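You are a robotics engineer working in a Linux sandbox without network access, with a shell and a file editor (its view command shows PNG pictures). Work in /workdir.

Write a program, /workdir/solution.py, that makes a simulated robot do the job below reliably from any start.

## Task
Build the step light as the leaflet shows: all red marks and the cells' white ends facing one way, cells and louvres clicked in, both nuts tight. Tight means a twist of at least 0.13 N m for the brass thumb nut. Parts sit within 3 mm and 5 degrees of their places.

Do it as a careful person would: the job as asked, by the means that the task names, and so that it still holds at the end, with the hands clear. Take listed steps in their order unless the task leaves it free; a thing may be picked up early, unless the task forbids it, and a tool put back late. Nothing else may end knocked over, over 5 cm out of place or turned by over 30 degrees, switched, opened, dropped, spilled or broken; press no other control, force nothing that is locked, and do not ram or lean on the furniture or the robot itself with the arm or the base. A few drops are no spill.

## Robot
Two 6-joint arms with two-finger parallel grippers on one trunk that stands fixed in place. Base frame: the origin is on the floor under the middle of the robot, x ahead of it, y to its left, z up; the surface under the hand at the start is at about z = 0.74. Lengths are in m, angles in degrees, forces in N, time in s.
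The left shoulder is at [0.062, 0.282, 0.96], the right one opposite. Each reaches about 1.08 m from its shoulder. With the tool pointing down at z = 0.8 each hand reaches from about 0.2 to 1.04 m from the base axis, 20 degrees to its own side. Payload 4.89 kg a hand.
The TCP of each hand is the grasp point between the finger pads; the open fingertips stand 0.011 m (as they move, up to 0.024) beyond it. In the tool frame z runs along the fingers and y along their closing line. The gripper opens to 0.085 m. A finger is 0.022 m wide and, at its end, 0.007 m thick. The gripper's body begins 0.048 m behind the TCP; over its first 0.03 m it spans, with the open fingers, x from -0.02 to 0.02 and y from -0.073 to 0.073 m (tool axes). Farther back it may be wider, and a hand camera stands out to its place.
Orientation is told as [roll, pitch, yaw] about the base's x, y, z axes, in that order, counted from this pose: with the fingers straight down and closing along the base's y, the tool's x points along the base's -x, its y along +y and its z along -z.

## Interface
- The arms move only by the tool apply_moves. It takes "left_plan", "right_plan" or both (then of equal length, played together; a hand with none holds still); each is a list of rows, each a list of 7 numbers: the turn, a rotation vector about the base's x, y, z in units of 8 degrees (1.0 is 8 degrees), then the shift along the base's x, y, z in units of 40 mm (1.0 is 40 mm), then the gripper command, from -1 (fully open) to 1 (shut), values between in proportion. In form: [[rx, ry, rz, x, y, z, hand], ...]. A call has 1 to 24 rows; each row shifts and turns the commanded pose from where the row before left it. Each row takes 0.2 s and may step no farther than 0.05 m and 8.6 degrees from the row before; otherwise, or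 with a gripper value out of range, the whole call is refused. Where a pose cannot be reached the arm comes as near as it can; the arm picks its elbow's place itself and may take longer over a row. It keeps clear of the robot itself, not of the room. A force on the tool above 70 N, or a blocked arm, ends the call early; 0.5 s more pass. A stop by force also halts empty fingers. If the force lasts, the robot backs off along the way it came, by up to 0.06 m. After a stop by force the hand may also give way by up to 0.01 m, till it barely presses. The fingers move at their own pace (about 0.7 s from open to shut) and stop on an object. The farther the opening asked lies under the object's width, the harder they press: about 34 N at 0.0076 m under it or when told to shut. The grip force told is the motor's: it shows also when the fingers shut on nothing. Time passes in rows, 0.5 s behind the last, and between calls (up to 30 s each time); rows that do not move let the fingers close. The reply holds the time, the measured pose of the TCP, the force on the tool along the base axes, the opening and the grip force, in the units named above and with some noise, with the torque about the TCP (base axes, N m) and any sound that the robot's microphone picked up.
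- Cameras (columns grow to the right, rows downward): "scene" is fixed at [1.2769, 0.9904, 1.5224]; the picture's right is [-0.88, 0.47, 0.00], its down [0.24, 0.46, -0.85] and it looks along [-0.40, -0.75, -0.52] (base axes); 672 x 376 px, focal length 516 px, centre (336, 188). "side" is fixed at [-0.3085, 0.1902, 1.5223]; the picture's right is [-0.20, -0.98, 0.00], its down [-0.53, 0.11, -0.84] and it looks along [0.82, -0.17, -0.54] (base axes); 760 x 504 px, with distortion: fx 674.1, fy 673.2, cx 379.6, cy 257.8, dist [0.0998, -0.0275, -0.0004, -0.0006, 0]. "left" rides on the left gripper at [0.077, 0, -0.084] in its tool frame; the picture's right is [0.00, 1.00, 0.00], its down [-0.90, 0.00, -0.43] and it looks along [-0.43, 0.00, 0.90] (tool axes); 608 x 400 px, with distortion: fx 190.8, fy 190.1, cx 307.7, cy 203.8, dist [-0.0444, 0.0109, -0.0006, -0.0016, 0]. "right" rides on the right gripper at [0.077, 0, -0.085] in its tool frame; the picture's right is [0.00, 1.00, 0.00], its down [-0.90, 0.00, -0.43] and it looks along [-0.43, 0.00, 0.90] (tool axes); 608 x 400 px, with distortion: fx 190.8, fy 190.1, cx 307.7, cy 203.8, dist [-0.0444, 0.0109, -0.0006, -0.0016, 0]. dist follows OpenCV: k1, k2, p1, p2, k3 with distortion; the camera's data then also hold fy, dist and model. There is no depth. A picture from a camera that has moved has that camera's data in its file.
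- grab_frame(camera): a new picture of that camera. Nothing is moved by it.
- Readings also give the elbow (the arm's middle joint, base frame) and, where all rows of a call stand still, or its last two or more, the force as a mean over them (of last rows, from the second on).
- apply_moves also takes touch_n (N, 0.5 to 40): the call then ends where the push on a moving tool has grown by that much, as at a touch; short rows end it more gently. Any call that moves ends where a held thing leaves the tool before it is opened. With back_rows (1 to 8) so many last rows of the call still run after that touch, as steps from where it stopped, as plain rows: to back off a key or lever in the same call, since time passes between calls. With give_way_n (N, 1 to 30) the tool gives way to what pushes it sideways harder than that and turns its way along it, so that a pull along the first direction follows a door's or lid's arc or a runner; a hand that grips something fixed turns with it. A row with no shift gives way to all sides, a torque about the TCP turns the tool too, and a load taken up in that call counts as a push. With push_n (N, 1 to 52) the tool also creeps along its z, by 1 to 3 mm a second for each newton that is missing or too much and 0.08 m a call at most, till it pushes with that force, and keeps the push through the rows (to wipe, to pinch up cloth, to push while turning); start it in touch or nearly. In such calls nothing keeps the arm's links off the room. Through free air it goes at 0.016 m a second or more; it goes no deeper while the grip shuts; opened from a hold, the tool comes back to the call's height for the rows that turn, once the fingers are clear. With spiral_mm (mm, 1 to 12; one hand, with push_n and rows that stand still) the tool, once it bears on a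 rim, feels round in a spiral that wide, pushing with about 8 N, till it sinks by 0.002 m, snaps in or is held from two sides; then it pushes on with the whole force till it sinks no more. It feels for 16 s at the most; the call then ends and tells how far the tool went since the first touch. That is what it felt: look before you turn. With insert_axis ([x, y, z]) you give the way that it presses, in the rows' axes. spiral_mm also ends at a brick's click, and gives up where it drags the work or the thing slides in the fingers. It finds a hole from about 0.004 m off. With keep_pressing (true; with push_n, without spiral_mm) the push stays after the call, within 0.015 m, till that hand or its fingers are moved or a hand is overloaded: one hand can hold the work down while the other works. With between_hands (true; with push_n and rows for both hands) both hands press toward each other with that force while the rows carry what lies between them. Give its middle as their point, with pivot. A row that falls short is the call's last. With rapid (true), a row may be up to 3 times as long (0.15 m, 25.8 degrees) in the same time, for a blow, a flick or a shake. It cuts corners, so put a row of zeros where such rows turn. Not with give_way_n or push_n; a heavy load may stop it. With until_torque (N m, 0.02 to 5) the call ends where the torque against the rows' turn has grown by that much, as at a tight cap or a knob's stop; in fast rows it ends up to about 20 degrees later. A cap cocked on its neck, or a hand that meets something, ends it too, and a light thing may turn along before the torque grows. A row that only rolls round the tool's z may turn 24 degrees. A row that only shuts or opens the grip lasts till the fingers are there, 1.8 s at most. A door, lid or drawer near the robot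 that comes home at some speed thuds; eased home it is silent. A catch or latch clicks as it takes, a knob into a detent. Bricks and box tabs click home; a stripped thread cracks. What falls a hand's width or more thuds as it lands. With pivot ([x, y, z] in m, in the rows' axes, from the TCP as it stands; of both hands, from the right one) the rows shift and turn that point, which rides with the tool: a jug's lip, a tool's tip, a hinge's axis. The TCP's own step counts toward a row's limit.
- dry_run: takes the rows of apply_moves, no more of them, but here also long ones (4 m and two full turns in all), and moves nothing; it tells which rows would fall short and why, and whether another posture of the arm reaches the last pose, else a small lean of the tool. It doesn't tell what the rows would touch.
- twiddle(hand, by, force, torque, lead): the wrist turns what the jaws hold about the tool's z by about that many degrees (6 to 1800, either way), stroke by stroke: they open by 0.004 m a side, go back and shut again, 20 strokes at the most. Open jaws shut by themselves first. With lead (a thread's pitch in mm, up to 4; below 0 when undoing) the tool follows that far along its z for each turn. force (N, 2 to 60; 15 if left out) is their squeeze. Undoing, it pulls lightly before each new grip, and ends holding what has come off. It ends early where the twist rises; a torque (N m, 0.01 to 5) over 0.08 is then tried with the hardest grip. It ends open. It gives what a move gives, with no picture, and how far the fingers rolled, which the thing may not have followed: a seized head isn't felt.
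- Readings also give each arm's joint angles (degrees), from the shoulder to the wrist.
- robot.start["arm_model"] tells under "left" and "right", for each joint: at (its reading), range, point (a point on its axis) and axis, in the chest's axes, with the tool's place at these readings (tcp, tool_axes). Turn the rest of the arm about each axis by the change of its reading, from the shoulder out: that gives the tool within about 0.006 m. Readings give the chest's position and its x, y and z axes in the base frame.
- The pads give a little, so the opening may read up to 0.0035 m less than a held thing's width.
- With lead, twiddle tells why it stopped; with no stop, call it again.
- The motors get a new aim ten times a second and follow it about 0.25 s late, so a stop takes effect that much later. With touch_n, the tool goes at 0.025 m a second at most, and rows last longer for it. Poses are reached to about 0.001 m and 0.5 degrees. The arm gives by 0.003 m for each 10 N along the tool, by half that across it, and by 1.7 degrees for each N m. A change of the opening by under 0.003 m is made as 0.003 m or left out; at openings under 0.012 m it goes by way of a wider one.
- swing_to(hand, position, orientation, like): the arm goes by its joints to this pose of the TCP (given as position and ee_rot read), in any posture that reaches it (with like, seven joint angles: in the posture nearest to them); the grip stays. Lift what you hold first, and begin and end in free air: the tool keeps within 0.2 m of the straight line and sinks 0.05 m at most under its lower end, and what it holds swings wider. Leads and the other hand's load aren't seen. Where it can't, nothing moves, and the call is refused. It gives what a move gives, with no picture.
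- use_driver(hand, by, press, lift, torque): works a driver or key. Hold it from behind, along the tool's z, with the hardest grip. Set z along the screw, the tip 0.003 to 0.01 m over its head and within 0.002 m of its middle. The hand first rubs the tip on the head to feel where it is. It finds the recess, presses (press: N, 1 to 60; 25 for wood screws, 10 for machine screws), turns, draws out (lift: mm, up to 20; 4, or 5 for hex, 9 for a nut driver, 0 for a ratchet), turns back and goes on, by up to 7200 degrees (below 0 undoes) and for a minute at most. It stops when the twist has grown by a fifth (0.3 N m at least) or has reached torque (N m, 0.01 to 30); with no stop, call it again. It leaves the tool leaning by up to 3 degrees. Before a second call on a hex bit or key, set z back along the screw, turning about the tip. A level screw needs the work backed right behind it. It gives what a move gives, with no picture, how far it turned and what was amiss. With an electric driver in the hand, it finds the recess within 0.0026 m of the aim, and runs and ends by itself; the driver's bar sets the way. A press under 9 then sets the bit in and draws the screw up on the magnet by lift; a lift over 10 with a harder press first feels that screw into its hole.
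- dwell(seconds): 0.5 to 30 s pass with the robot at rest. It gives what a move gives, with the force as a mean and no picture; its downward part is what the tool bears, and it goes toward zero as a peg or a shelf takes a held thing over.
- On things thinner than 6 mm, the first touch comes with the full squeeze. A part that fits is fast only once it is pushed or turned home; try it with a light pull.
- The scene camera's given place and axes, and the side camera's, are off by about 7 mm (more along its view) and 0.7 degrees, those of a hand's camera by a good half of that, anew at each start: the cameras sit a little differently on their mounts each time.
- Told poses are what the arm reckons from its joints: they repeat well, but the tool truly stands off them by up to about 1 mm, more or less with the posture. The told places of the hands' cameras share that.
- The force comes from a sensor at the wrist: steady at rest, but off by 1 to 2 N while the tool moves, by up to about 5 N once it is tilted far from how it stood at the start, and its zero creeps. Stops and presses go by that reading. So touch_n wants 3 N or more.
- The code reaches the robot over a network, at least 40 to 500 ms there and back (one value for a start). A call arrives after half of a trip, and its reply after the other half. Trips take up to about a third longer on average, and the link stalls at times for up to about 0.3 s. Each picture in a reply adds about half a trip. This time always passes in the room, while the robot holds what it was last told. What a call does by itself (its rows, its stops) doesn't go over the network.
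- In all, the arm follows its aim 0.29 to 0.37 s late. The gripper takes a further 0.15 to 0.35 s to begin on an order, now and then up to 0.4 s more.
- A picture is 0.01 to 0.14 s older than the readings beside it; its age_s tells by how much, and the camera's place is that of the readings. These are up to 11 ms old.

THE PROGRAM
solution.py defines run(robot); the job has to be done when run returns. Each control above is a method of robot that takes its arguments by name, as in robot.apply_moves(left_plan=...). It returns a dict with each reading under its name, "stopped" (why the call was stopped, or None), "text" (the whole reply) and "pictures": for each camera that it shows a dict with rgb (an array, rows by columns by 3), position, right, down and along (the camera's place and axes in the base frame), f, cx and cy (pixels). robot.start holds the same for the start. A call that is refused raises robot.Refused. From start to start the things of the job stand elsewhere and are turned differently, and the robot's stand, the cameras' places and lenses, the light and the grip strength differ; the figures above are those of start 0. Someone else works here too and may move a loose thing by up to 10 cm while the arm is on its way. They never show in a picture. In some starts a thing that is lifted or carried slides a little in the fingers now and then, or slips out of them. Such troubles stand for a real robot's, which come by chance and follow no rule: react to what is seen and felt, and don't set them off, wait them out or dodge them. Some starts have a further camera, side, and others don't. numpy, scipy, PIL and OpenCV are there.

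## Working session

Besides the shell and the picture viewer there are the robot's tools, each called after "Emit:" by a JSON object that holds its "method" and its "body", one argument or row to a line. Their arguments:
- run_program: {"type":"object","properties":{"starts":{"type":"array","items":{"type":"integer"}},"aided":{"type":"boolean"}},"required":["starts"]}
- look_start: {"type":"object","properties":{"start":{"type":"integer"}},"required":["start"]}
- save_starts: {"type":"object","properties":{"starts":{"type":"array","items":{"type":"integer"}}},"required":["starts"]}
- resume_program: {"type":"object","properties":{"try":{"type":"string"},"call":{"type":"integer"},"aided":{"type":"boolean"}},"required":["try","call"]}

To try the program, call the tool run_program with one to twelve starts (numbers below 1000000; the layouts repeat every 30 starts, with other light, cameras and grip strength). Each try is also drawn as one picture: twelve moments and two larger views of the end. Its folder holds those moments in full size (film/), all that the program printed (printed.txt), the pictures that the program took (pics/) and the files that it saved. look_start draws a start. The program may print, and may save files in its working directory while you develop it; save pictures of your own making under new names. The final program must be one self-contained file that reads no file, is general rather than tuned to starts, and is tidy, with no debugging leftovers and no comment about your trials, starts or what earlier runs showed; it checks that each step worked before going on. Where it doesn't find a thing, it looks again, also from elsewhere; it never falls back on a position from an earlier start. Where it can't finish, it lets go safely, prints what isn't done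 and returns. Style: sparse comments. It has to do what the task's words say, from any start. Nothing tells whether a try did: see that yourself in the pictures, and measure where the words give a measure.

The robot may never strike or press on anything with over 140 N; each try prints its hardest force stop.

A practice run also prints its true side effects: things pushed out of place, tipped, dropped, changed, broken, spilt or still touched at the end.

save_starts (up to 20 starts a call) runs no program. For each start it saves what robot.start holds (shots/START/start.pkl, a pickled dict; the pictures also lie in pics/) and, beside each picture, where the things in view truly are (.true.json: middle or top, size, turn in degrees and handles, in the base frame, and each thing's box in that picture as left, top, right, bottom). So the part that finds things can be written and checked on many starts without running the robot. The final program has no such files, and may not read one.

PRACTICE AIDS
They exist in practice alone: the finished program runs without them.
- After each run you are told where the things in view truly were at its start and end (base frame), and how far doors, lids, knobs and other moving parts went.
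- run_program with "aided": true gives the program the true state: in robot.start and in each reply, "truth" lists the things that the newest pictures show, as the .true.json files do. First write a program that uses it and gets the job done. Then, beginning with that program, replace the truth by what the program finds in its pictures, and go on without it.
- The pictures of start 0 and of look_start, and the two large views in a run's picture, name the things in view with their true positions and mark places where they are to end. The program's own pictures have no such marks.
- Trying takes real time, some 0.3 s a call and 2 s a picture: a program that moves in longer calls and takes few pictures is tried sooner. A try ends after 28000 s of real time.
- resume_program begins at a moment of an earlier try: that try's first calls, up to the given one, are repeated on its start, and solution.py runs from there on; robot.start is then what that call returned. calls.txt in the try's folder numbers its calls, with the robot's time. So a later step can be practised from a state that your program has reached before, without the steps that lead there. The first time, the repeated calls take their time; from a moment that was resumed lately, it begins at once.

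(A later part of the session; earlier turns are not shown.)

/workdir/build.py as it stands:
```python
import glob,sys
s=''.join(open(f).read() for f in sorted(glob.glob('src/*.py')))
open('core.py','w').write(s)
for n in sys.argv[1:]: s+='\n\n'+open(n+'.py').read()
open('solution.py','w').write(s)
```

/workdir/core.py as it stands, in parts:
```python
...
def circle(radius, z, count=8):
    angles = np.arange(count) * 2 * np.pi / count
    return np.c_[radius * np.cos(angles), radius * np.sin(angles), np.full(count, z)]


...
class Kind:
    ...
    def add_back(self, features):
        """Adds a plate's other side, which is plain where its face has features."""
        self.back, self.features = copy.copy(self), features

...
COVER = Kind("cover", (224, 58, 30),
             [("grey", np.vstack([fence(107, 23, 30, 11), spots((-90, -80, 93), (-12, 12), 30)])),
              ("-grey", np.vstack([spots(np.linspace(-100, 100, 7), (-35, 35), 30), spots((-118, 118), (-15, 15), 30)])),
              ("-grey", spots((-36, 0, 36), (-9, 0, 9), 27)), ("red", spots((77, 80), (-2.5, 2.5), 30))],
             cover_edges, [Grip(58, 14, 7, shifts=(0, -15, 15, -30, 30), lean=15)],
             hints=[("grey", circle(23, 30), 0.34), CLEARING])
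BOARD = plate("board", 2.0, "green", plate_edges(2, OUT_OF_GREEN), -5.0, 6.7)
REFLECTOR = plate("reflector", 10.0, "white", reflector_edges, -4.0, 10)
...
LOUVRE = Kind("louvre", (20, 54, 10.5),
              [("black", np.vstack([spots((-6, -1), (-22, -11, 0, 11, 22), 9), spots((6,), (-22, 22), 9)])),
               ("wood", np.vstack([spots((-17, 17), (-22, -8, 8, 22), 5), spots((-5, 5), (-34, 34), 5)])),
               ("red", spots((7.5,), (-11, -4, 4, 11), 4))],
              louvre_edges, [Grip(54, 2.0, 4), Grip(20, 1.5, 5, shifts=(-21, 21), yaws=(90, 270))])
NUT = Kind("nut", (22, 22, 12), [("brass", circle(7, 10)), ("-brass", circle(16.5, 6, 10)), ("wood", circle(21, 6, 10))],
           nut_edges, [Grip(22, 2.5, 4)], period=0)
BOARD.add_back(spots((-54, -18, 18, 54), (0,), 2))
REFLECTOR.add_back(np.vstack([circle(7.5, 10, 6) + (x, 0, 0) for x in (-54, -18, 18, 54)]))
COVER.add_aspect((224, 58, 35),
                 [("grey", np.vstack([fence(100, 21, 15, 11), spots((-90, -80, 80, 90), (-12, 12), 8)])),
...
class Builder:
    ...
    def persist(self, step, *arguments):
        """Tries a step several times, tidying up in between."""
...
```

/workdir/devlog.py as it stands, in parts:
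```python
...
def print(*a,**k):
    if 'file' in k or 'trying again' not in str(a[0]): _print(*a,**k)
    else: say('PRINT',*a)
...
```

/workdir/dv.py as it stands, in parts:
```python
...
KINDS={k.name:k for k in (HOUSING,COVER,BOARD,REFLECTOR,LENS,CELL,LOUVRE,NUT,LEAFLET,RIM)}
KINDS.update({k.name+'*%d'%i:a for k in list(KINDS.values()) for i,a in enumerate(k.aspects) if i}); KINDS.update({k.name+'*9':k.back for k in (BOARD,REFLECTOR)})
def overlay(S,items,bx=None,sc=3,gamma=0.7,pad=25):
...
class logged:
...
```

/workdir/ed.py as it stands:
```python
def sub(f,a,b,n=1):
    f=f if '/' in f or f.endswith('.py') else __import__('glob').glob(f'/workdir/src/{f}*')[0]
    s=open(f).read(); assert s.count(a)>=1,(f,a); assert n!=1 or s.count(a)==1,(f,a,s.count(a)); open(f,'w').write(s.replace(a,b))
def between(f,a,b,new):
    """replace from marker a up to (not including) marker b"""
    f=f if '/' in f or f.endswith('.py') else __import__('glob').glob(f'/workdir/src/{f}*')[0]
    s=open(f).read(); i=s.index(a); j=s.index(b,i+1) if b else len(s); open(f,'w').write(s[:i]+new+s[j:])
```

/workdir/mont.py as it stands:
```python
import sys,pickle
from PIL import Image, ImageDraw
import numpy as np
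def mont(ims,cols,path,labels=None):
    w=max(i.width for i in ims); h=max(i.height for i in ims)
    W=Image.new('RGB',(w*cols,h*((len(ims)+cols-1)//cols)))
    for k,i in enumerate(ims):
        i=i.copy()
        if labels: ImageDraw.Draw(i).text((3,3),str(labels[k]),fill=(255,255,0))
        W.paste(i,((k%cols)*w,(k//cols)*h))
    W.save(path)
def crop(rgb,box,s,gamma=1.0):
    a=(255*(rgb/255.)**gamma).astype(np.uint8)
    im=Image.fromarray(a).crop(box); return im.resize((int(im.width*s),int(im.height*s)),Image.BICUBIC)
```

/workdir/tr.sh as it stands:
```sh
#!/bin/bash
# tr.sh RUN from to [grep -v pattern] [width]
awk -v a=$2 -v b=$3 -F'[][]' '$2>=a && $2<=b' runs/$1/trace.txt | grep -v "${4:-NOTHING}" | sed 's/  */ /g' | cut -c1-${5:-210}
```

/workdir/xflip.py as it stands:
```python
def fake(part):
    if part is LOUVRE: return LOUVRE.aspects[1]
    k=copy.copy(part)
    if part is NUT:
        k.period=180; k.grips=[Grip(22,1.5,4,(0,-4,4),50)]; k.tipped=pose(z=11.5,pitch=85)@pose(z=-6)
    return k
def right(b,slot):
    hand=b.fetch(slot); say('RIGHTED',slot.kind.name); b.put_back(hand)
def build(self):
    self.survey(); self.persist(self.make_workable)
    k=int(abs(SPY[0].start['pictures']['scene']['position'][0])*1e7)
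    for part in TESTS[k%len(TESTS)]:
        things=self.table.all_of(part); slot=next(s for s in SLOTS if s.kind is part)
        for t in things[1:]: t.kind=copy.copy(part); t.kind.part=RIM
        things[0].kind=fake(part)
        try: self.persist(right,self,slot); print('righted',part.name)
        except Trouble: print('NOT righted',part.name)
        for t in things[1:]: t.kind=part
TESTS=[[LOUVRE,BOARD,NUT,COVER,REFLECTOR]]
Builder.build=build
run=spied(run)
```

```bash
cd /workdir && ./tr.sh 019_start3 188 195 "frame" 190; ./tr.sh 019_start3 208 212 "frame" 190;  ./tr.sh 019_start3 224 229 "frame" 190; ./tr.sh 019_start3 386 392 "apply" 150; ./tr.sh 019_start10 417 600 "frame\|apply\|fit \|askew\|CHECK_N\|TROUBLE\|FIND_AG\|shows\|SET_DOWN\|PUT_BACK\|-> " 70; grep "fit.*reflector" runs/019_start10/trace.txt | tail -1 | cut -c1-80
```

```text
[188] fit 756 board [60, 61] [726.83 299.97 740.22 -9.95 0.56 -0.42] d [-6.5 0.33 0.91 4.3 -3.31 -0.21] sup 1.00 n 255 err [0.09 0.04 0.05]
[188] fit 757 board [60, 61] [726.88 299.96 740. -9.96 -0. -0. ] d [ 0.05 -0. 0. 0. -0. -0.01] sup 0.99 n 255 err [0.09 0.04 0.05]
[188] fit 758 board [60, 61] [726.82 299.97 740.23 -9.95 0.65 -0.45] d [-0.13 0.28 0.23 0.72 -0.33 0.01] sup 1.00 n 255 err [0.09 0.04 0.05]
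[188] fit 759 board [60, 61] [726.88 299.96 740. -9.96 -0. -0. ] d [ 0.06 -0. 0. 0. -0. -0.01] sup 0.99 n 255 err [0.09 0.04 0.05]
[188] shows green 0.00
[188] shows green 0.90
[189] apply l 5 t=495.9 [726.6 299.8 832.7] [0.0, 0.2, -10.4] F [0.06, 0.35, 0.05] M [-0.1, -0.02, 0.01] w 52.4 0.0 
[190] apply l 13 {'touch_n': 6} t=499.6 [727.3 299.7 772.9] [0.0, 0.2, -9.9] F [0.1, -0.1, -0.1] M [0.02, 0.01, 0.02] w 52.4 0.1 
[191] fit 760 board [62] [726.78 300.45 740. -10. -0. -0. ] d [-0.18 0.46 0. 0. 0. -0.04] sup 0.99 n 133 err [0.08 0.04 0.04]
[191] fit 761 board [60, 61, 62] [726.83 300.19 740. -9.93 -0. -0. ] d [ 0.09 -0.24 0. 0. -0. 0.07] sup 0.96 n 387 err [0.06 0.03 0.03]
[192] apply l 6 {'touch_n': 6} t=502.9 [726. 300.1 760.9] [-0.1, -0.3, -9.9] F [0.2, 1.0, 1.6] M [-0.08, -0.01, 0.02] w 52.4 0.0 stopped in row 6 (left hand): 
[193] apply l 1 t=504.1 [726. 299.9 761.8] [0.0, -0.3, -9.9] F [0.2, 0.2, 0.1] M [-0.03, 0.01, 0.02] w 52.4 0.0 
[194] apply l 2 t=506.8 [726.5 299.8 763.4] [-0.3, -0.3, -9.9] F [-1.05, -1.08, 3.41] M [-0.06, 0.05, 0.04] w 36.1 30.4 
[194] RIGHTED board
[194] PUT_BACK left
[194] SET_DOWN left [725. 300. 740. -9.93 0. 0. ]
[195] apply l 7 t=508.6 [726. 300.3 803.7] [-0.2, -0.3, -9.9] F [0.2, 0.3, -0.1] M [-0.04, 0.0, 0.01] w 25.3 0.0 stopped in row 3 (left hand): the held thing left the tool; the commanded pos
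[195] TROUBLE in set_down the board has slipped out of the fingers
[195] TROUBLE in put_back the board has slipped out of the fingers
[195] PRINT the board has slipped out of the fingers; trying again
[208] fit 782 board [67] [729.12 308.85 740. -9.67 0. 0. ] d [-0.26 0.29 0. 0. 0. -0.05] sup 0.98 n 132 err [0.08 0.04 0.04]
[208] fit 783 board [65, 66, 67] [729.16 308.71 740. -9.64 0. 0. ] d [ 0.06 -0.13 0. 0. 0. 0.03] sup 0.96 n 387 err [0.06 0.03 0.03]
[209] apply l 6 {'touch_n': 6} t=534.8 [728.7 308.6 761. ] [-0.2, -0.2, -9.6] F [0.1, 0.3, 0.8] M [-0.02, -0.03, 0.04] w 52.4 0.3 stopped in row 6 (left hand): 
[210] apply l 1 t=536.0 [728.9 308.4 761.8] [-0.1, -0.2, -9.6] F [0.1, 0.2, -0.1] M [0.0, -0.03, 0.04] w 52.4 0.0 
[211] apply l 2 t=538.7 [729.1 308.4 763.4] [0.1, -0.3, -9.6] F [-0.46, -0.74, 2.28] M [-0.16, 0.03, 0.01] w 36.1 30.5 
[211] RIGHTED board
[211] PUT_BACK left
[211] SET_DOWN left [725. 300. 740. -9.64 0. 0. ]
[212] apply l 7 t=541.5 [728.5 308.9 804.7] [0.1, -0.1, -9.6] F [0.0, 0.2, -0.3] M [0.0, -0.02, 0.03] w 28.1 0.0 stopped in row 3 (left hand): the held thing left the tool; the commanded pos
[212] TROUBLE in set_down the board has slipped out of the fingers
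[212] TROUBLE in put_back the board has slipped out of the fingers
[212] PRINT the board has slipped out of the fingers; trying again
[224] apply l 14 {'touch_n': 6} t=564.7 [732.1 316.6 772.9] [-0.1, -0.2, -9.3] F [0.0, 0.3, 0.5] M [-0.02, 0.01, 0.01] w 52.0 0.0 
[225] fit 804 board [72] [731.05 317. 740. -9.39 0. 0. ] d [-0.41 0.18 0. 0. 0. -0.06] sup 0.98 n 134 err [0.08 0.04 0.04]
[225] fit 805 board [70, 71, 72] [731.12 316.91 740. -9.36 0. 0. ] d [ 0.08 -0.08 0. 0. 0. 0.04] sup 0.98 n 389 err [0.07 0.03 0.03]
[226] apply l 6 {'touch_n': 6} t=567.9 [731.5 317.6 761.1] [0.4, 0.2, -9.3] F [-0.1, 0.3, 0.7] M [-0.01, -0.04, 0.03] w 52.0 0.1 stopped in row 6 (left hand): 
[227] apply l 1 t=569.1 [731.4 317.4 762.2] [0.5, 0.2, -9.3] F [0.1, 0.2, 0.1] M [-0.02, 0.0, 0.02] w 52.0 0.0 
[228] apply l 2 t=571.8 [731.5 316.8 763.5] [0.3, 0.1, -9.4] F [-0.46, -0.15, 2.0] M [-0.07, 0.0, -0.04] w 36.1 30.2 
[228] RIGHTED board
[228] PUT_BACK left
[228] SET_DOWN left [725. 325. 740. -9.36 0. 0. ]
[229] apply l 7 t=574.5 [725.1 324.3 835.3] [-0.1, 0.0, -9.9] F [0.29, 0.09, -0.42] M [0.02, 0.06, 0.02] w 36.1 29.1 
[387] frame right # 101
[389] frame right # 102
[389] fit 956 reflector [101, 102] [926.29 -24.1 740.35 49.92 0.16 0.03] d [-0.02 0.3 -2.23 0.13 -0.1 0.34] sup 1.00 n 254 err [0.11 0.12 0.05]
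[389] fit 957 reflector [101, 102] [926.29 -24.04 740. 49.93 0. -0. ] d [ 0.04 0.03 0. -0. -0. 0.01] sup 1.00 n 254 err [0.1 0.04 0.04]
[389] fit 958 reflector [101, 102] [926.29 -24.09 740.34 49.92 0.16 0.02] d [-0.13 -0.23 0.34 0.12 -0.11 0. ] sup 1.00 n 254 err [0.11 0.12 0.05]
[389] fit 959 reflector [101, 102] [926.29 -24.04 740. 49.93 0. -0. ] d [ 0.04 0.03 0. -0. -0. 0.01] sup 1.00 n 254 err [0.1 0.04 0.04]
[389] shows white 0.00
[389] shows white 1.00
[392] frame right # 103
[392] fit 960 reflector [103] [926.16 -24.12 740. 49.97 0. -0. ] d [-0.14 0.05 0. 0. -0. 0.04] sup 1.00 n 148 err [0.05 0.04 0.03]
[392] fit 961 reflector [101, 102, 103] [926.2 -24.11 740. 49.95 0. -0. ] d [ 0.03 -0.03 0. 0. -0. -0.02] sup 1.00 n 402 err [0.05 0.03 0.03]
[417] PICK cover*9[709.06 51.55 740. 139.6 0. 0. ] right cost 1.7 hold
[419] PRINT the cover is not where it was; trying again
[424] found cover[649.41 122.84 740. 138.15 0. 0. ]
[424] PICK cover[649.41 122.84 740. 138.15 0. 0. ] left cost 0.7 hold 
[433] RIGHTED cover
[439] SLIDE reflector*9[989.3 96.49 750. 78.62 0. 0. ] 
[449] PICK reflector*9[916.11 108.44 750. 78.8 -0. 0. ] left cost 14.0
[456] TURN_OVER left
[476] found reflector[824.95 75.1 740. -70.71 -0. 0. ]
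[476] PICK reflector[824.95 75.1 740. -70.71 -0. 0. ] left cost 9.8 ho
[486] RIGHTED reflector
[483]   fit 893 reflector [119, 120, 121] [824.6   75.27 740.   109.29  -0.    -
```

```bash
cd /workdir && python3 - <<'E'
import sys; sys.path.insert(0,'/workdir')
from dv import *
S=logged('019_start3'); ims=[]
for i in (96,101,103):
    print([ (t['name'],t.get('tilt')) for t in S.L[i]['truth'] if 'refl' in t['name']])
    ims.append(crop(S[i].raw,(190,0,420,260),2.2,1.0))
mont(ims,3,'tmp/a.png',[96,101,103])
E
```

```text
[]
[]
[]
```

View /workdir/tmp/a.png

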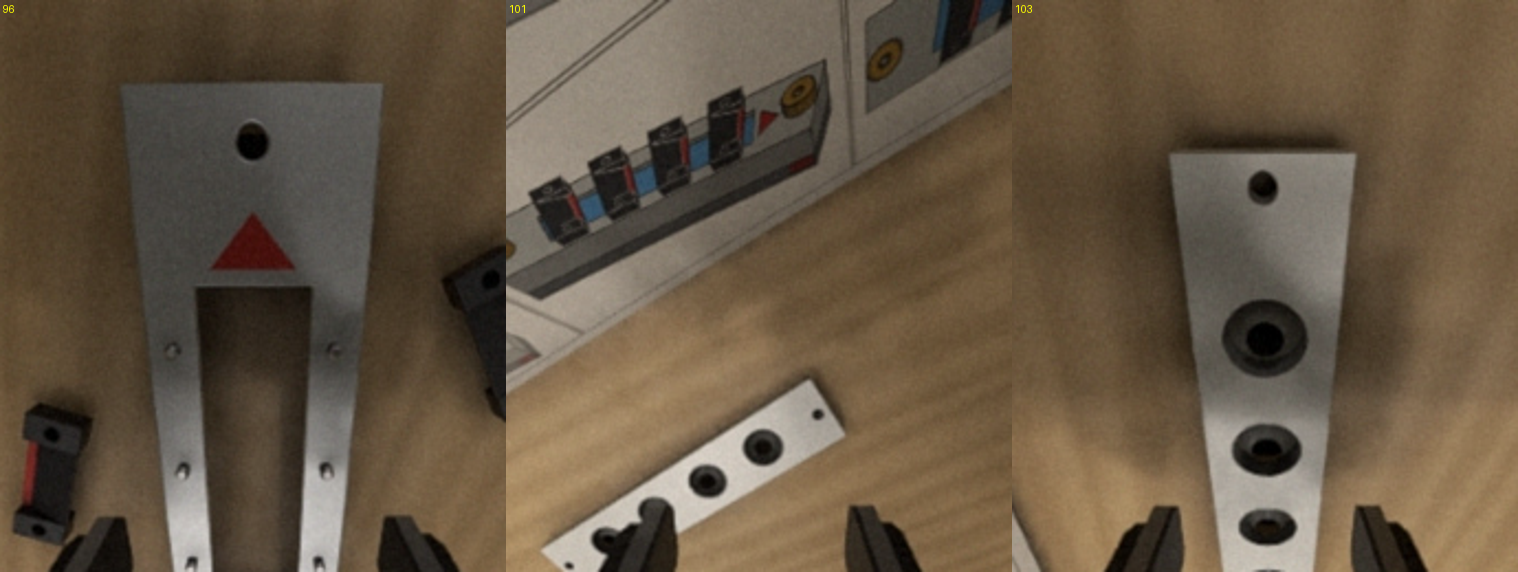

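```bash
cd /workdir && cat > tmp/e3.py <<'E'
from ed import *
sub('40',"REFLECTOR.add_back(np.vstack([circle(7.5, 10, 6) + (x, 0, 0) for x in (-54, -18, 18, 54)]))\n","")
sub('dv.py',"for k in (BOARD,REFLECTOR)}","for k in (BOARD,)}")
between('xflip.py',"        for t in things[1:]: t.kind=copy","TESTS=[[","""        ONLY[:]=things[:1]; things[0].kind=fake(part)
        try: self.persist(right,self,slot); print('righted',part.name)
        except Trouble: print('NOT righted',part.name)
        ONLY[:]=[]
ONLY=[]
_way_on=Builder.way_on
Builder.way_on=lambda s,slot,thing,*a: None if ONLY and thing not in ONLY else _way_on(s,slot,thing,*a)
""")
sub('xflip.py',"[[LOUVRE,BOARD,NUT,COVER,REFLECTOR]]","[[LOUVRE]]")
E
PYTHONPATH=. python3 tmp/e3.py; python3 build.py devlog xflip && python3 -c "import solution"
```

```text
(no output)
```

Emit:
{"method": "run_program", "body": {
  "starts": [3,10,17]
}}

```text
start 3: the program ran to its end; ended at 377 s after 156 calls; force stops 0; side effects: none; picture: runs/020_start3/film.png
truly, at the start (base frame, m): step light housing middle [0.686, 0.151, 0.769], turned -43.0 degrees; green lamp board middle [0.906, 0.312, 0.751], turned -130.0 degrees; white reflector middle [0.962, 0.266, 0.755], turned -130.0 degrees; blue lens middle [1.017, 0.22, 0.753], turned -130.0 degrees; step light cover middle [0.807, -0.005, 0.757], turned -123.0 degrees; green cell middle [0.594, 0.053, 0.753], turned -111.0 degrees; green cell middle [0.633, 0.038, 0.753], turned -111.0 degrees; green cell middle [0.672, 0.023, 0.753], turned -111.0 degrees; brass thumb nut middle [0.512, 0.089, 0.746], turned 84.0 degrees; brass thumb nut middle [0.584, -0.122, 0.746], turned -89.0 degrees; black louvre middle [0.853, 0.158,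 0.745], turned -134.0 degrees; black louvre middle [0.554, -0.224, 0.745], turned 177.0 degrees; black louvre middle [0.913, -0.055, 0.745], turned 8.0 degrees; black louvre middle [0.715, -0.268, 0.745], turned -53.0 degrees; cell rest middle [0.632, 0.038, 0.746], turned -111.0 degrees; step light leaflet middle [0.999, -0.207, 0.873], turned -137.0 degrees
truly, at the end (base frame, m): step light housing middle [0.686, 0.151, 0.769], turned -43.0 degrees; green lamp board middle [0.906, 0.312, 0.751], turned -130.0 degrees; white reflector middle [0.962, 0.266, 0.755], turned -130.0 degrees; blue lens middle [1.017, 0.22, 0.753], turned -130.0 degrees; step light cover middle [0.807, -0.005, 0.757], turned -123.0 degrees; green cell middle [0.594, 0.053, 0.753], turned -111.0 degrees; green cell middle [0.633, 0.038, 0.753], turned -111.0 degrees; green cell middle [0.672, 0.023, 0.753], turned -111.0 degrees; brass thumb nut middle [0.512, 0.089, 0.746], turned 84.0 degrees; brass thumb nut middle [0.584, -0.122, 0.746], turned -89.0 degrees; black louvre middle [0.853, 0.158, 0.745], turned -134.0 degrees; black louvre middle [0.554, -0.224, 0.745], turned 177.0 degrees; black louvre middle [0.799, -0.175, 0.745], turned -10.0 degrees; black louvre middle [0.715, -0.268, 0.745], turned -53.0 degrees
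righted louvre
Not done: cell, cell, cell, board, reflector, lens, cover, louvre, louvre, louvre, louvre, nut, nut

start 10: the program ran to its end; ended at 355 s after 162 calls; force stops 0; side effects: none; picture: runs/020_start10/film.png
truly, at the start (base frame, m): step light housing middle [0.761, 0.251, 0.769], turned -147.0 degrees; green lamp board middle [0.916, 0.109, 0.751], turned -101.0 degrees; white reflector middle [0.986, 0.095, 0.755], turned -101.0 degrees; blue lens middle [1.057, 0.081, 0.753], turned -101.0 degrees; step light cover middle [0.709, 0.051, 0.757], turned 139.0 degrees; green cell middle [0.66, -0.035, 0.753], turned -159.0 degrees; green cell middle [0.675, -0.074, 0.753], turned -159.0 degrees; green cell middle [0.69, -0.114, 0.753], turned -159.0 degrees; brass thumb nut middle [0.435, -0.159, 0.746], turned 164.0 degrees; brass thumb nut middle [0.839, -0.147, 0.746], turned -166.0 degrees; black louvre middle [0.834, -0.064, 0.745], turned 44.0 degrees; black louvre middle [0.575, -0.274, 0.745], turned 64.0 degrees; black louvre middle [0.639, -0.235, 0.745], turned 144.0 degrees; black louvre middle [0.463, 0.052, 0.745], turned -2.0 degrees; cell rest middle [0.675, -0.073, 0.746], turned -159.0 degrees; step light leaflet middle [0.934, -0.279, 0.873], turned -135.0 degrees
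truly, at the end (base frame, m): step light housing middle [0.761, 0.251, 0.769], turned -147.0 degrees; green lamp board middle [0.916, 0.109, 0.751], turned -101.0 degrees; white reflector middle [0.986, 0.095, 0.755], turned -101.0 degrees; blue lens middle [1.057, 0.081, 0.753], turned -101.0 degrees; step light cover middle [0.709, 0.051, 0.757], turned 139.0 degrees; green cell middle [0.66, -0.035, 0.753], turned -159.0 degrees; green cell middle [0.675, -0.074, 0.753], turned -159.0 degrees; green cell middle [0.69, -0.114, 0.753], turned -159.0 degrees; brass thumb nut middle [0.435, -0.159, 0.746], turned 164.0 degrees; brass thumb nut middle [0.89, -0.1, 0.746], turned -166.0 degrees; black louvre middle [0.776, -0.125, 0.745], turned 12.0 degrees; black louvre middle [0.575, -0.274, 0.745], turned 64.0 degrees; black louvre middle [0.639, -0.235, 0.745], turned 144.0 degrees; black louvre middle [0.463, 0.052, 0.745], turned -2.0 degrees
righted louvre
Not done: cell, cell, cell, board, reflector, lens, cover, louvre, louvre, louvre, louvre, nut, nut

start 17: the program ran to its end; ended at 258 s after 115 calls; force stops 0; side effects: none; picture: runs/020_start17/film.png
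truly, at the start (base frame, m): step light housing middle [0.648, 0.128, 0.769], turned -86.0 degrees; green lamp board middle [0.855, 0.341, 0.751], turned -156.0 degrees; white reflector middle [0.884, 0.275, 0.755], turned -156.0 degrees; blue lens middle [0.913, 0.209, 0.753], turned -156.0 degrees; step light cover middle [0.861, -0.018, 0.757], turned -66.0 degrees; green cell middle [0.639, -0.123, 0.753], turned -134.0 degrees; green cell middle [0.67, -0.152, 0.753], turned -134.0 degrees; green cell middle [0.7, -0.181, 0.753], turned -134.0 degrees; brass thumb nut middle [0.675, -0.319, 0.746], turned 48.0 degrees; brass thumb nut middle [0.468, -0.164, 0.746], turned -107.0 degrees; black louvre middle [0.586, -0.02, 0.745], turned -38.0 degrees; black louvre middle [0.723, -0.051, 0.745], turned 66.0 degrees; black louvre middle [0.548, -0.123, 0.745], turned -155.0 degrees; black louvre middle [0.529, 0.0, 0.745], turned 158.0 degrees; cell rest middle [0.669, -0.151, 0.746], turned -134.0 degrees; parts rest middle [0.884, 0.275, 0.745], turned -156.0 degrees
truly, at the end (base frame, m): step light housing middle [0.648, 0.128, 0.769], turned -86.0 degrees; green lamp board middle [0.855, 0.341, 0.751], turned -156.0 degrees; white reflector middle [0.884, 0.275, 0.755], turned -156.0 degrees; blue lens middle [0.913, 0.209, 0.753], turned -156.0 degrees; step light cover middle [0.861, -0.018, 0.757], turned -66.0 degrees; green cell middle [0.639, -0.123, 0.753], turned -134.0 degrees; green cell middle [0.67, -0.152, 0.753], turned -134.0 degrees; green cell middle [0.7, -0.181, 0.753], turned -134.0 degrees; brass thumb nut middle [0.675, -0.319, 0.746], turned 48.0 degrees; brass thumb nut middle [0.468, -0.164, 0.746], turned -107.0 degrees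; black louvre middle [0.586, -0.02, 0.745], turned -38.0 degrees; black louvre middle [0.723, -0.051, 0.745], turned 66.0 degrees; black louvre middle [0.548, -0.123, 0.745], turned -155.0 degrees; black louvre middle [0.521, 0.005, 0.75], turned 157.0 degrees; cell rest middle [0.669, -0.151, 0.746], turned -134.0 degrees
the right hand was stopped: out of reach
NOT righted louvre
the right hand was stopped: out of reach
Not done: cell, cell, cell, board, reflector, lens, cover, louvre, louvre, louvre, louvre, nut, nut
```

```bash
cd /workdir && ls && ls runs | tail -5 && cat tr.sh && wc -l src/*.py && ls runs/020*
```

```text
base.py
build.py
cam.py
core.py
devlog.py
dv.py
ed.py
geo.py
m1.py
m2.py
mock.py
mont.py
pics
runs
shots
slides.py
slips.py
solution.py
src
start0
stats.py
survey_dev.py
t1.py
t2.py
t3.py
t4.py
t5.py
t6.py
t7.py
tmp
tr.sh
x1.py
x2.py
x3.py
x4.py
x5.py
x6.py
xdrop.py
xf.py
xflip.py
xl.py
xr.py
xs.py
019_start10
019_start3
020_start10
020_start17
020_start3
#!/bin/bash
# tr.sh RUN from to [grep -v pattern] [width]
awk -v a=$2 -v b=$3 -F'[][]' '$2>=a && $2<=b' runs/$1/trace.txt | grep -v "${4:-NOTHING}" | sed 's/  */ /g' | cut -c1-${5:-210}
  120 src/10_base.py
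  194 src/20_arm.py
  131 src/30_shot.py
  249 src/40_parts.py
  224 src/50_see.py
  186 src/60_table.py
   99 src/70_plan.py
  528 src/80_job.py
 1731 total
runs/020_start10:
calls.txt
film
film.png
fits.pkl
log.pkl
pics
printed.txt
solution.py
trace.txt

runs/020_start17:
calls.txt
film
film.png
fits.pkl
log.pkl
pics
printed.txt
solution.py
trace.txt

runs/020_start3:
calls.txt
film
film.png
fits.pkl
log.pkl
pics
printed.txt
solution.py
trace.txt
```

```bash
cd /workdir && cat src/10_base.py src/20_arm.py
```

```text
"""Builds the step light: cells, board, reflector, lens, cover, louvres and nuts.

Lengths are in mm and angles in degrees; poses are 4 x 4 matrices in the base frame.
A hand's frame has its origin at the TCP, z up along the fingers and the camera towards -x.
A part's frame has its origin in the middle of its underside and x towards its red mark.
"""
import copy
import functools
import itertools
import re

import cv2
import numpy as np
from scipy.spatial.transform import Rotation

TABLE = 740.0
HEADROOM = 72.0
WIDE_OPEN = 85.3
NUT_TORQUE = 0.18
FLIP = np.diag([-1.0, 1.0, -1.0])


class Trouble(Exception):
    """A step did not work."""


def pose(x=0.0, y=0.0, z=0.0, yaw=0.0, pitch=0.0, roll=0.0):
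    T = np.eye(4)
    T[:3, :3] = Rotation.from_euler("xyz", [roll, pitch, yaw], degrees=True).as_matrix()
    T[:3, 3] = x, y, z
    return T


def twist(v):
    """The pose of a shift v[:3] and a rotation vector v[3:]."""
    T = np.tile(np.eye(4), v.shape[:-1] + (1, 1))
    T[..., :3, :3] = Rotation.from_rotvec(v[..., 3:], degrees=True).as_matrix()
    T[..., :3, 3] = v[..., :3]
    return T


def untwist(T):
    return np.r_[T[:3, 3], Rotation.from_matrix(T[:3, :3]).as_rotvec(degrees=True)]


def frame(axes, origin):
    u, _, v = np.linalg.svd(np.array(axes, float).T)
    T = np.eye(4)
    T[:3, :3], T[:3, 3] = u @ v, origin
    return T


def inv(T):
    return np.linalg.inv(T)


def apply(T, points):
    return np.asarray(points, float) @ T[:3, :3].T + T[:3, 3]


def shifted(T, x=0.0, y=0.0, z=0.0):
    T = T.copy()
    T[:3, 3] += x, y, z
    return T


def wrap(angle):
    return (angle + 180.0) % 360.0 - 180.0


def lean_and_yaw(T):
    """Splits an orientation into a level rotation vector and the yaw that precedes it."""
    axis = np.cross([0.0, 0.0, 1.0], T[:3, 2])
    size = np.linalg.norm(axis)
    lean = axis / max(size, 1e-12) * np.degrees(np.arctan2(size, T[2, 2]))
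    R = Rotation.from_rotvec(-lean, degrees=True).as_matrix() @ T[:3, :3]
    return lean, np.degrees(np.arctan2(R[1, 0], R[0, 0]))


def yaw_of(T):
    return lean_and_yaw(T)[1]


def tilt_of(T):
    return np.linalg.norm(lean_and_yaw(T)[0])


def levelled(T, z):
    return pose(*T[:2, 3], z, yaw_of(T))


def apart(A, B):
    return np.linalg.norm(A[:2, 3] - B[:2, 3])


def box(x0, x1, y0, y1, z0, z1):
    return np.array([sorted((x0, x1)), sorted((y0, y1)), sorted((z0, z1))], float).T


def fingertip(opening):
    """How far the fingertips stand beyond the TCP."""
    return np.interp(opening, [0, 17, 34, 51, 60, 68, 77, 85.3], [24, 24.3, 23.1, 20.8, 18.9, 16.7, 13.9, 10.8])


def gripper_boxes(opening):
    tip, half = -fingertip(opening), opening / 2
    boxes = [box(-22, 22, -73, 73, 48, 78)]
    for s in (-1, 1):
        boxes += [box(-11, 11, s * half, s * (half + 7.5), tip, tip + 14),
                  box(-11, 11, s * half, s * (half + 14), tip + 14, tip + 38),
                  box(-20, 20, s * min(half, 12 + half / 2), s * (half + 28), tip + 38, 50)]
    return boxes


def circle(radius, z, count=8):
    angles = np.arange(count) * 2 * np.pi / count
    return np.c_[radius * np.cos(angles), radius * np.sin(angles), np.full(count, z)]


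BOWL = np.vstack([circle(65, -15), circle(35, -55)])


def corners(b):
    return np.array(list(itertools.product(*b.T)))


def marks(b, spacing):
    return [np.linspace(low, high, 1 + int(np.ceil((high - low) / spacing))) for low, high in b.T]


def lattice(b, spacing):
    return np.array(list(itertools.product(*marks(b, spacing))))


def diced(b, spacing):
    xs, ys, _ = marks(b, spacing)
    return [box(*x, *y, *b[:, 2]) for x in zip(xs, xs[1:]) for y in zip(ys, ys[1:])]


@functools.lru_cache(maxsize=None)
def hull(opening):
    """Points that fill the gripper, its camera and the wrist."""
    behind = [box(-98, -20, -20, 20, 66, 110), box(-42, 42, -42, 42, 78, 200)]
    return np.vstack([lattice(b, 12) for b in gripper_boxes(opening)] + [lattice(b, 20) for b in behind])


class Hand:
    """One arm: its reach, its moves and its camera."""

    SHOULDER_Z, UPPER_ARM, FOREARM, OFFSET, WRIST, TOOL = 960.0, 425.0, 392.0, 134.0, 100.0, 242.0
    STRETCH, ROLL_LIMIT = 812.0, 171.0

    def __init__(self, robot, name):
        self.robot, self.name = robot, name
        self.side = 1 if name == "left" else -1
        start = robot.start
        model = start["arm_model"][name]
        chest = frame(start["chest axes"], 1000 * np.array(start["chest position"]))
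        self.shoulder = np.r_[apply(chest, 1000 * np.array(model["point"][0]))[:2], self.SHOULDER_Z]
        self.home = pose(340, 470 * self.side, 1100)
        self.clicks = 0
        self.note(start)
        self.aim = chest @ frame(FLIP @ model["tool_axes"], np.zeros(3))
        self.aim[:3, 3] = self.at[:3, 3]
        self.mount = inv(self.aim) @ camera_pose(start["pictures"][name])
        self.lens_fix = np.eye(4)
        self.calibrated = False
        self.asked = WIDE_OPEN
        self.load = self.grip = None

    def note(self, reply):
        roll, pitch, yaw = reply[self.name + "_ee_rot"]
        self.at = pose(*1000 * np.array(reply[self.name + "_position"]), yaw, pitch, roll)
        self.opening = 1000 * reply[self.name + "_gripper_width"]
        self.clicks += bool(re.search("heard:.*(snap|click)", reply["text"]))
        return reply

    def inward(self, T):
        """The level direction from a pose to the shoulder."""
        way = (self.shoulder - T[:3, 3]) * [1, 1, 0]
        return way / np.linalg.norm(way)

    def wrist_joints(self, T):
        """The arm's heading, the way from the wrist's first joint to its second, and the forearm's end."""
        wrist = T[:3, 3] + self.TOOL * T[:3, 2] - self.shoulder
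        radius = max(np.hypot(*wrist[:2]), self.OFFSET)
        heading = np.arctan2(wrist[1], wrist[0]) + self.side * np.arcsin(self.OFFSET / radius)
        normal = np.array([-np.sin(heading), np.cos(heading), 0.0])
        outward = np.cross(normal, T[:3, 2])
        outward /= np.linalg.norm(outward)
        first = wrist - self.WRIST * outward
        return heading, outward, first - normal * (first @ normal)

    def posture(self, T):
        """For a pose: how far the arm is stretched, the wrist's roll, and the arm's heading."""
        heading, outward, end = self.wrist_joints(T)
        roll = np.arctan2(-outward @ T[:3, 1], outward @ T[:3, 0])
        return np.linalg.norm(end), np.degrees(roll), np.degrees(heading)

    def reaches(self, T, spare=0.0):
        stretch, roll, _ = self.posture(T)
        return 170 < stretch < self.STRETCH - spare and abs(roll) < self.ROLL_LIMIT - spare

    def body(self, T, opening):
        """Points of the hand and round the wrist and forearm, for a pose within reach."""
        heading, outward, end = self.wrist_joints(T)
        stretch = np.linalg.norm(end)
        bend = np.arccos(min(1, (self.UPPER_ARM ** 2 + stretch ** 2 - self.FOREARM ** 2) / (2 * self.UPPER_ARM * stretch)))
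        rise = np.arcsin(end[2] / stretch) + bend
        elbow = self.UPPER_ARM * np.array([np.cos(rise) * np.cos(heading), np.cos(rise) * np.sin(heading), np.sin(rise)])
        wrist = T[:3, 3] + self.TOOL * T[:3, 2]
        middles = np.vstack([wrist, wrist - self.WRIST * outward, self.shoulder + np.linspace(end, elbow, 5)])
        return np.vstack([apply(T, hull(round(opening))), (middles[:, None] + BOWL).reshape(-1, 3)])

    def line(self, start, goal, step=36.0, turn=7.5):
        """Poses along a straight line; the yaw goes the way that the wrist allows."""
        ends = []
        for T in (start, goal):
            lean, yaw = lean_and_yaw(T)
            _, roll, heading = self.posture(T)
            ends.append(np.r_[T[:3, 3], lean @ pose(yaw=yaw)[:3, :3], heading + roll + wrap(yaw - heading - roll)])
        change = ends[1] - ends[0]
        angle = np.hypot(np.linalg.norm(change[3:6]), change[6])
        rows = int(np.ceil(max(np.linalg.norm(change[:3]) / step, angle / turn, 1e-6)))
        pace = np.ones(1) if rows == 1 else np.r_[0.5, np.ones(rows - 1), 0.5]
        between = ends[0] + np.outer(np.cumsum(pace) / pace.sum(), change)
        return [pose(*v[:3], yaw=v[6]) @ twist(np.r_[0, 0, 0, v[3:6]]) for v in between]

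    def follow(self, poses, **options):
        """Plays the poses as rows; returns why it was stopped, if it was."""
        grip = float(np.clip(1 - 2 * self.asked / WIDE_OPEN, -1, 1))
        for first in range(0, len(poses), 24):
            chain = [self.aim] + poses[first:first + 24]
            rows = []
            for A, B in zip(chain, chain[1:]):
                turn = Rotation.from_matrix(B[:3, :3] @ A[:3, :3].T).as_rotvec(degrees=True)
                rows.append([*map(float, turn / 8), *map(float, (B[:3, 3] - A[:3, 3]) / 40), grip])
            reply = self.note(self.robot.apply_moves(**{self.name + "_plan": rows}, **options))
            self.aim = chain[-1]
            if reply["stopped"] or "out of reach" in reply["text"]:
                self.aim = self.at.copy()
                if self.load and "left the tool" in reply["text"]:
                    raise Trouble(f"the {self.load.kind.name} has slipped out of the fingers")
                return reply["stopped"] or "out of reach"
        return None

    def glide(self, poses):
        """Moves through free air and comes to rest."""
        stop = self.follow(poses + poses[-1:] * 2)
        self.aim = self.at.copy()
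        if stop:
            raise Trouble(f"the {self.name} hand was stopped: {stop}")

    def feel(self, goal, force, step, first=()):
        """Moves towards the goal until it pushes with the force; returns whether it came to that."""
        start = first[-1] if first else self.aim
        return bool(self.follow([*first, *self.line(start, goal, step, 2.0)], touch_n=force))

    def ease(self):
        """Takes the push off."""
        self.follow([self.at.copy()] * 2)

    def set_fingers(self, opening):
        self.asked = opening
        self.follow([self.aim] * 2)

    def holding(self):
        return -5 < self.opening - self.grip.width < 2.5

    def take(self, thing, T):
        """Notes that the fingers have shut on a thing that lay at T; they centre it and square it."""
        seen = inv(self.at) @ T
        lean, yaw = lean_and_yaw(seen)
        thing.in_hand = pose(seen[0, 3], 0, seen[2, 3], pitch=lean[1]) @ pose(yaw=90 * round(yaw / 90))
        self.load = thing

    def raised(self, T):
        """The pose, lifted until hand and load pass over the parts on the table."""
        low = apply(T, np.vstack([hull(round(min(self.opening, self.asked))), self.load_points()]))[:, 2].min()
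        return shifted(T, z=max(0, TABLE + HEADROOM - low))

    def load_points(self):
        return apply(self.load.in_hand, lattice(self.load.kind.boxes[0], 25)) if self.load else np.zeros((0, 3))

    def drawn_in(self, T, limit=220):
        """The pose, drawn towards the shoulder until it is within reach."""
        for by in range(0, limit, 5):
            U = shifted(T, *by * self.inward(T))
            if self.reaches(U, 3):
                return U
        return None

    def trim(self, goal):
        """Lines the hand's axis up with the goal. Steps come in whole mm, so the rest is made on a slant."""
        rise = 14
        for _ in range(3):
            miss = untwist(inv(self.at) @ goal)
            if np.hypot(*miss[:2]) < 0.25 and abs(miss[3:]).max() < 0.33:
                return
            turned = self.at @ twist(np.r_[0, 0, 0, np.round(2 * miss[3:]) / 2])
            x, y = (inv(turned) @ goal)[:2, 3]
            lean = twist(np.r_[0, 0, 0, np.round(2 * np.degrees([y - round(y), round(x) - x]) / rise) / 2, 0])
            above = turned @ pose(round(x), round(y), rise)
            below = above @ lean @ pose(z=-rise)
            self.aim = self.at.copy()
            self.glide(self.line(self.aim, turned) + [above, above @ lean, below, below @ inv(lean)])

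    def twiddle(self, **options):
        reply = self.note(self.robot.twiddle(hand=self.name, **options))
        self.aim, self.asked = self.at.copy(), self.opening
        return reply

    def look(self):
        return Shot(self.robot.grab_frame(camera=self.name)["pictures"][self.name], self)
```

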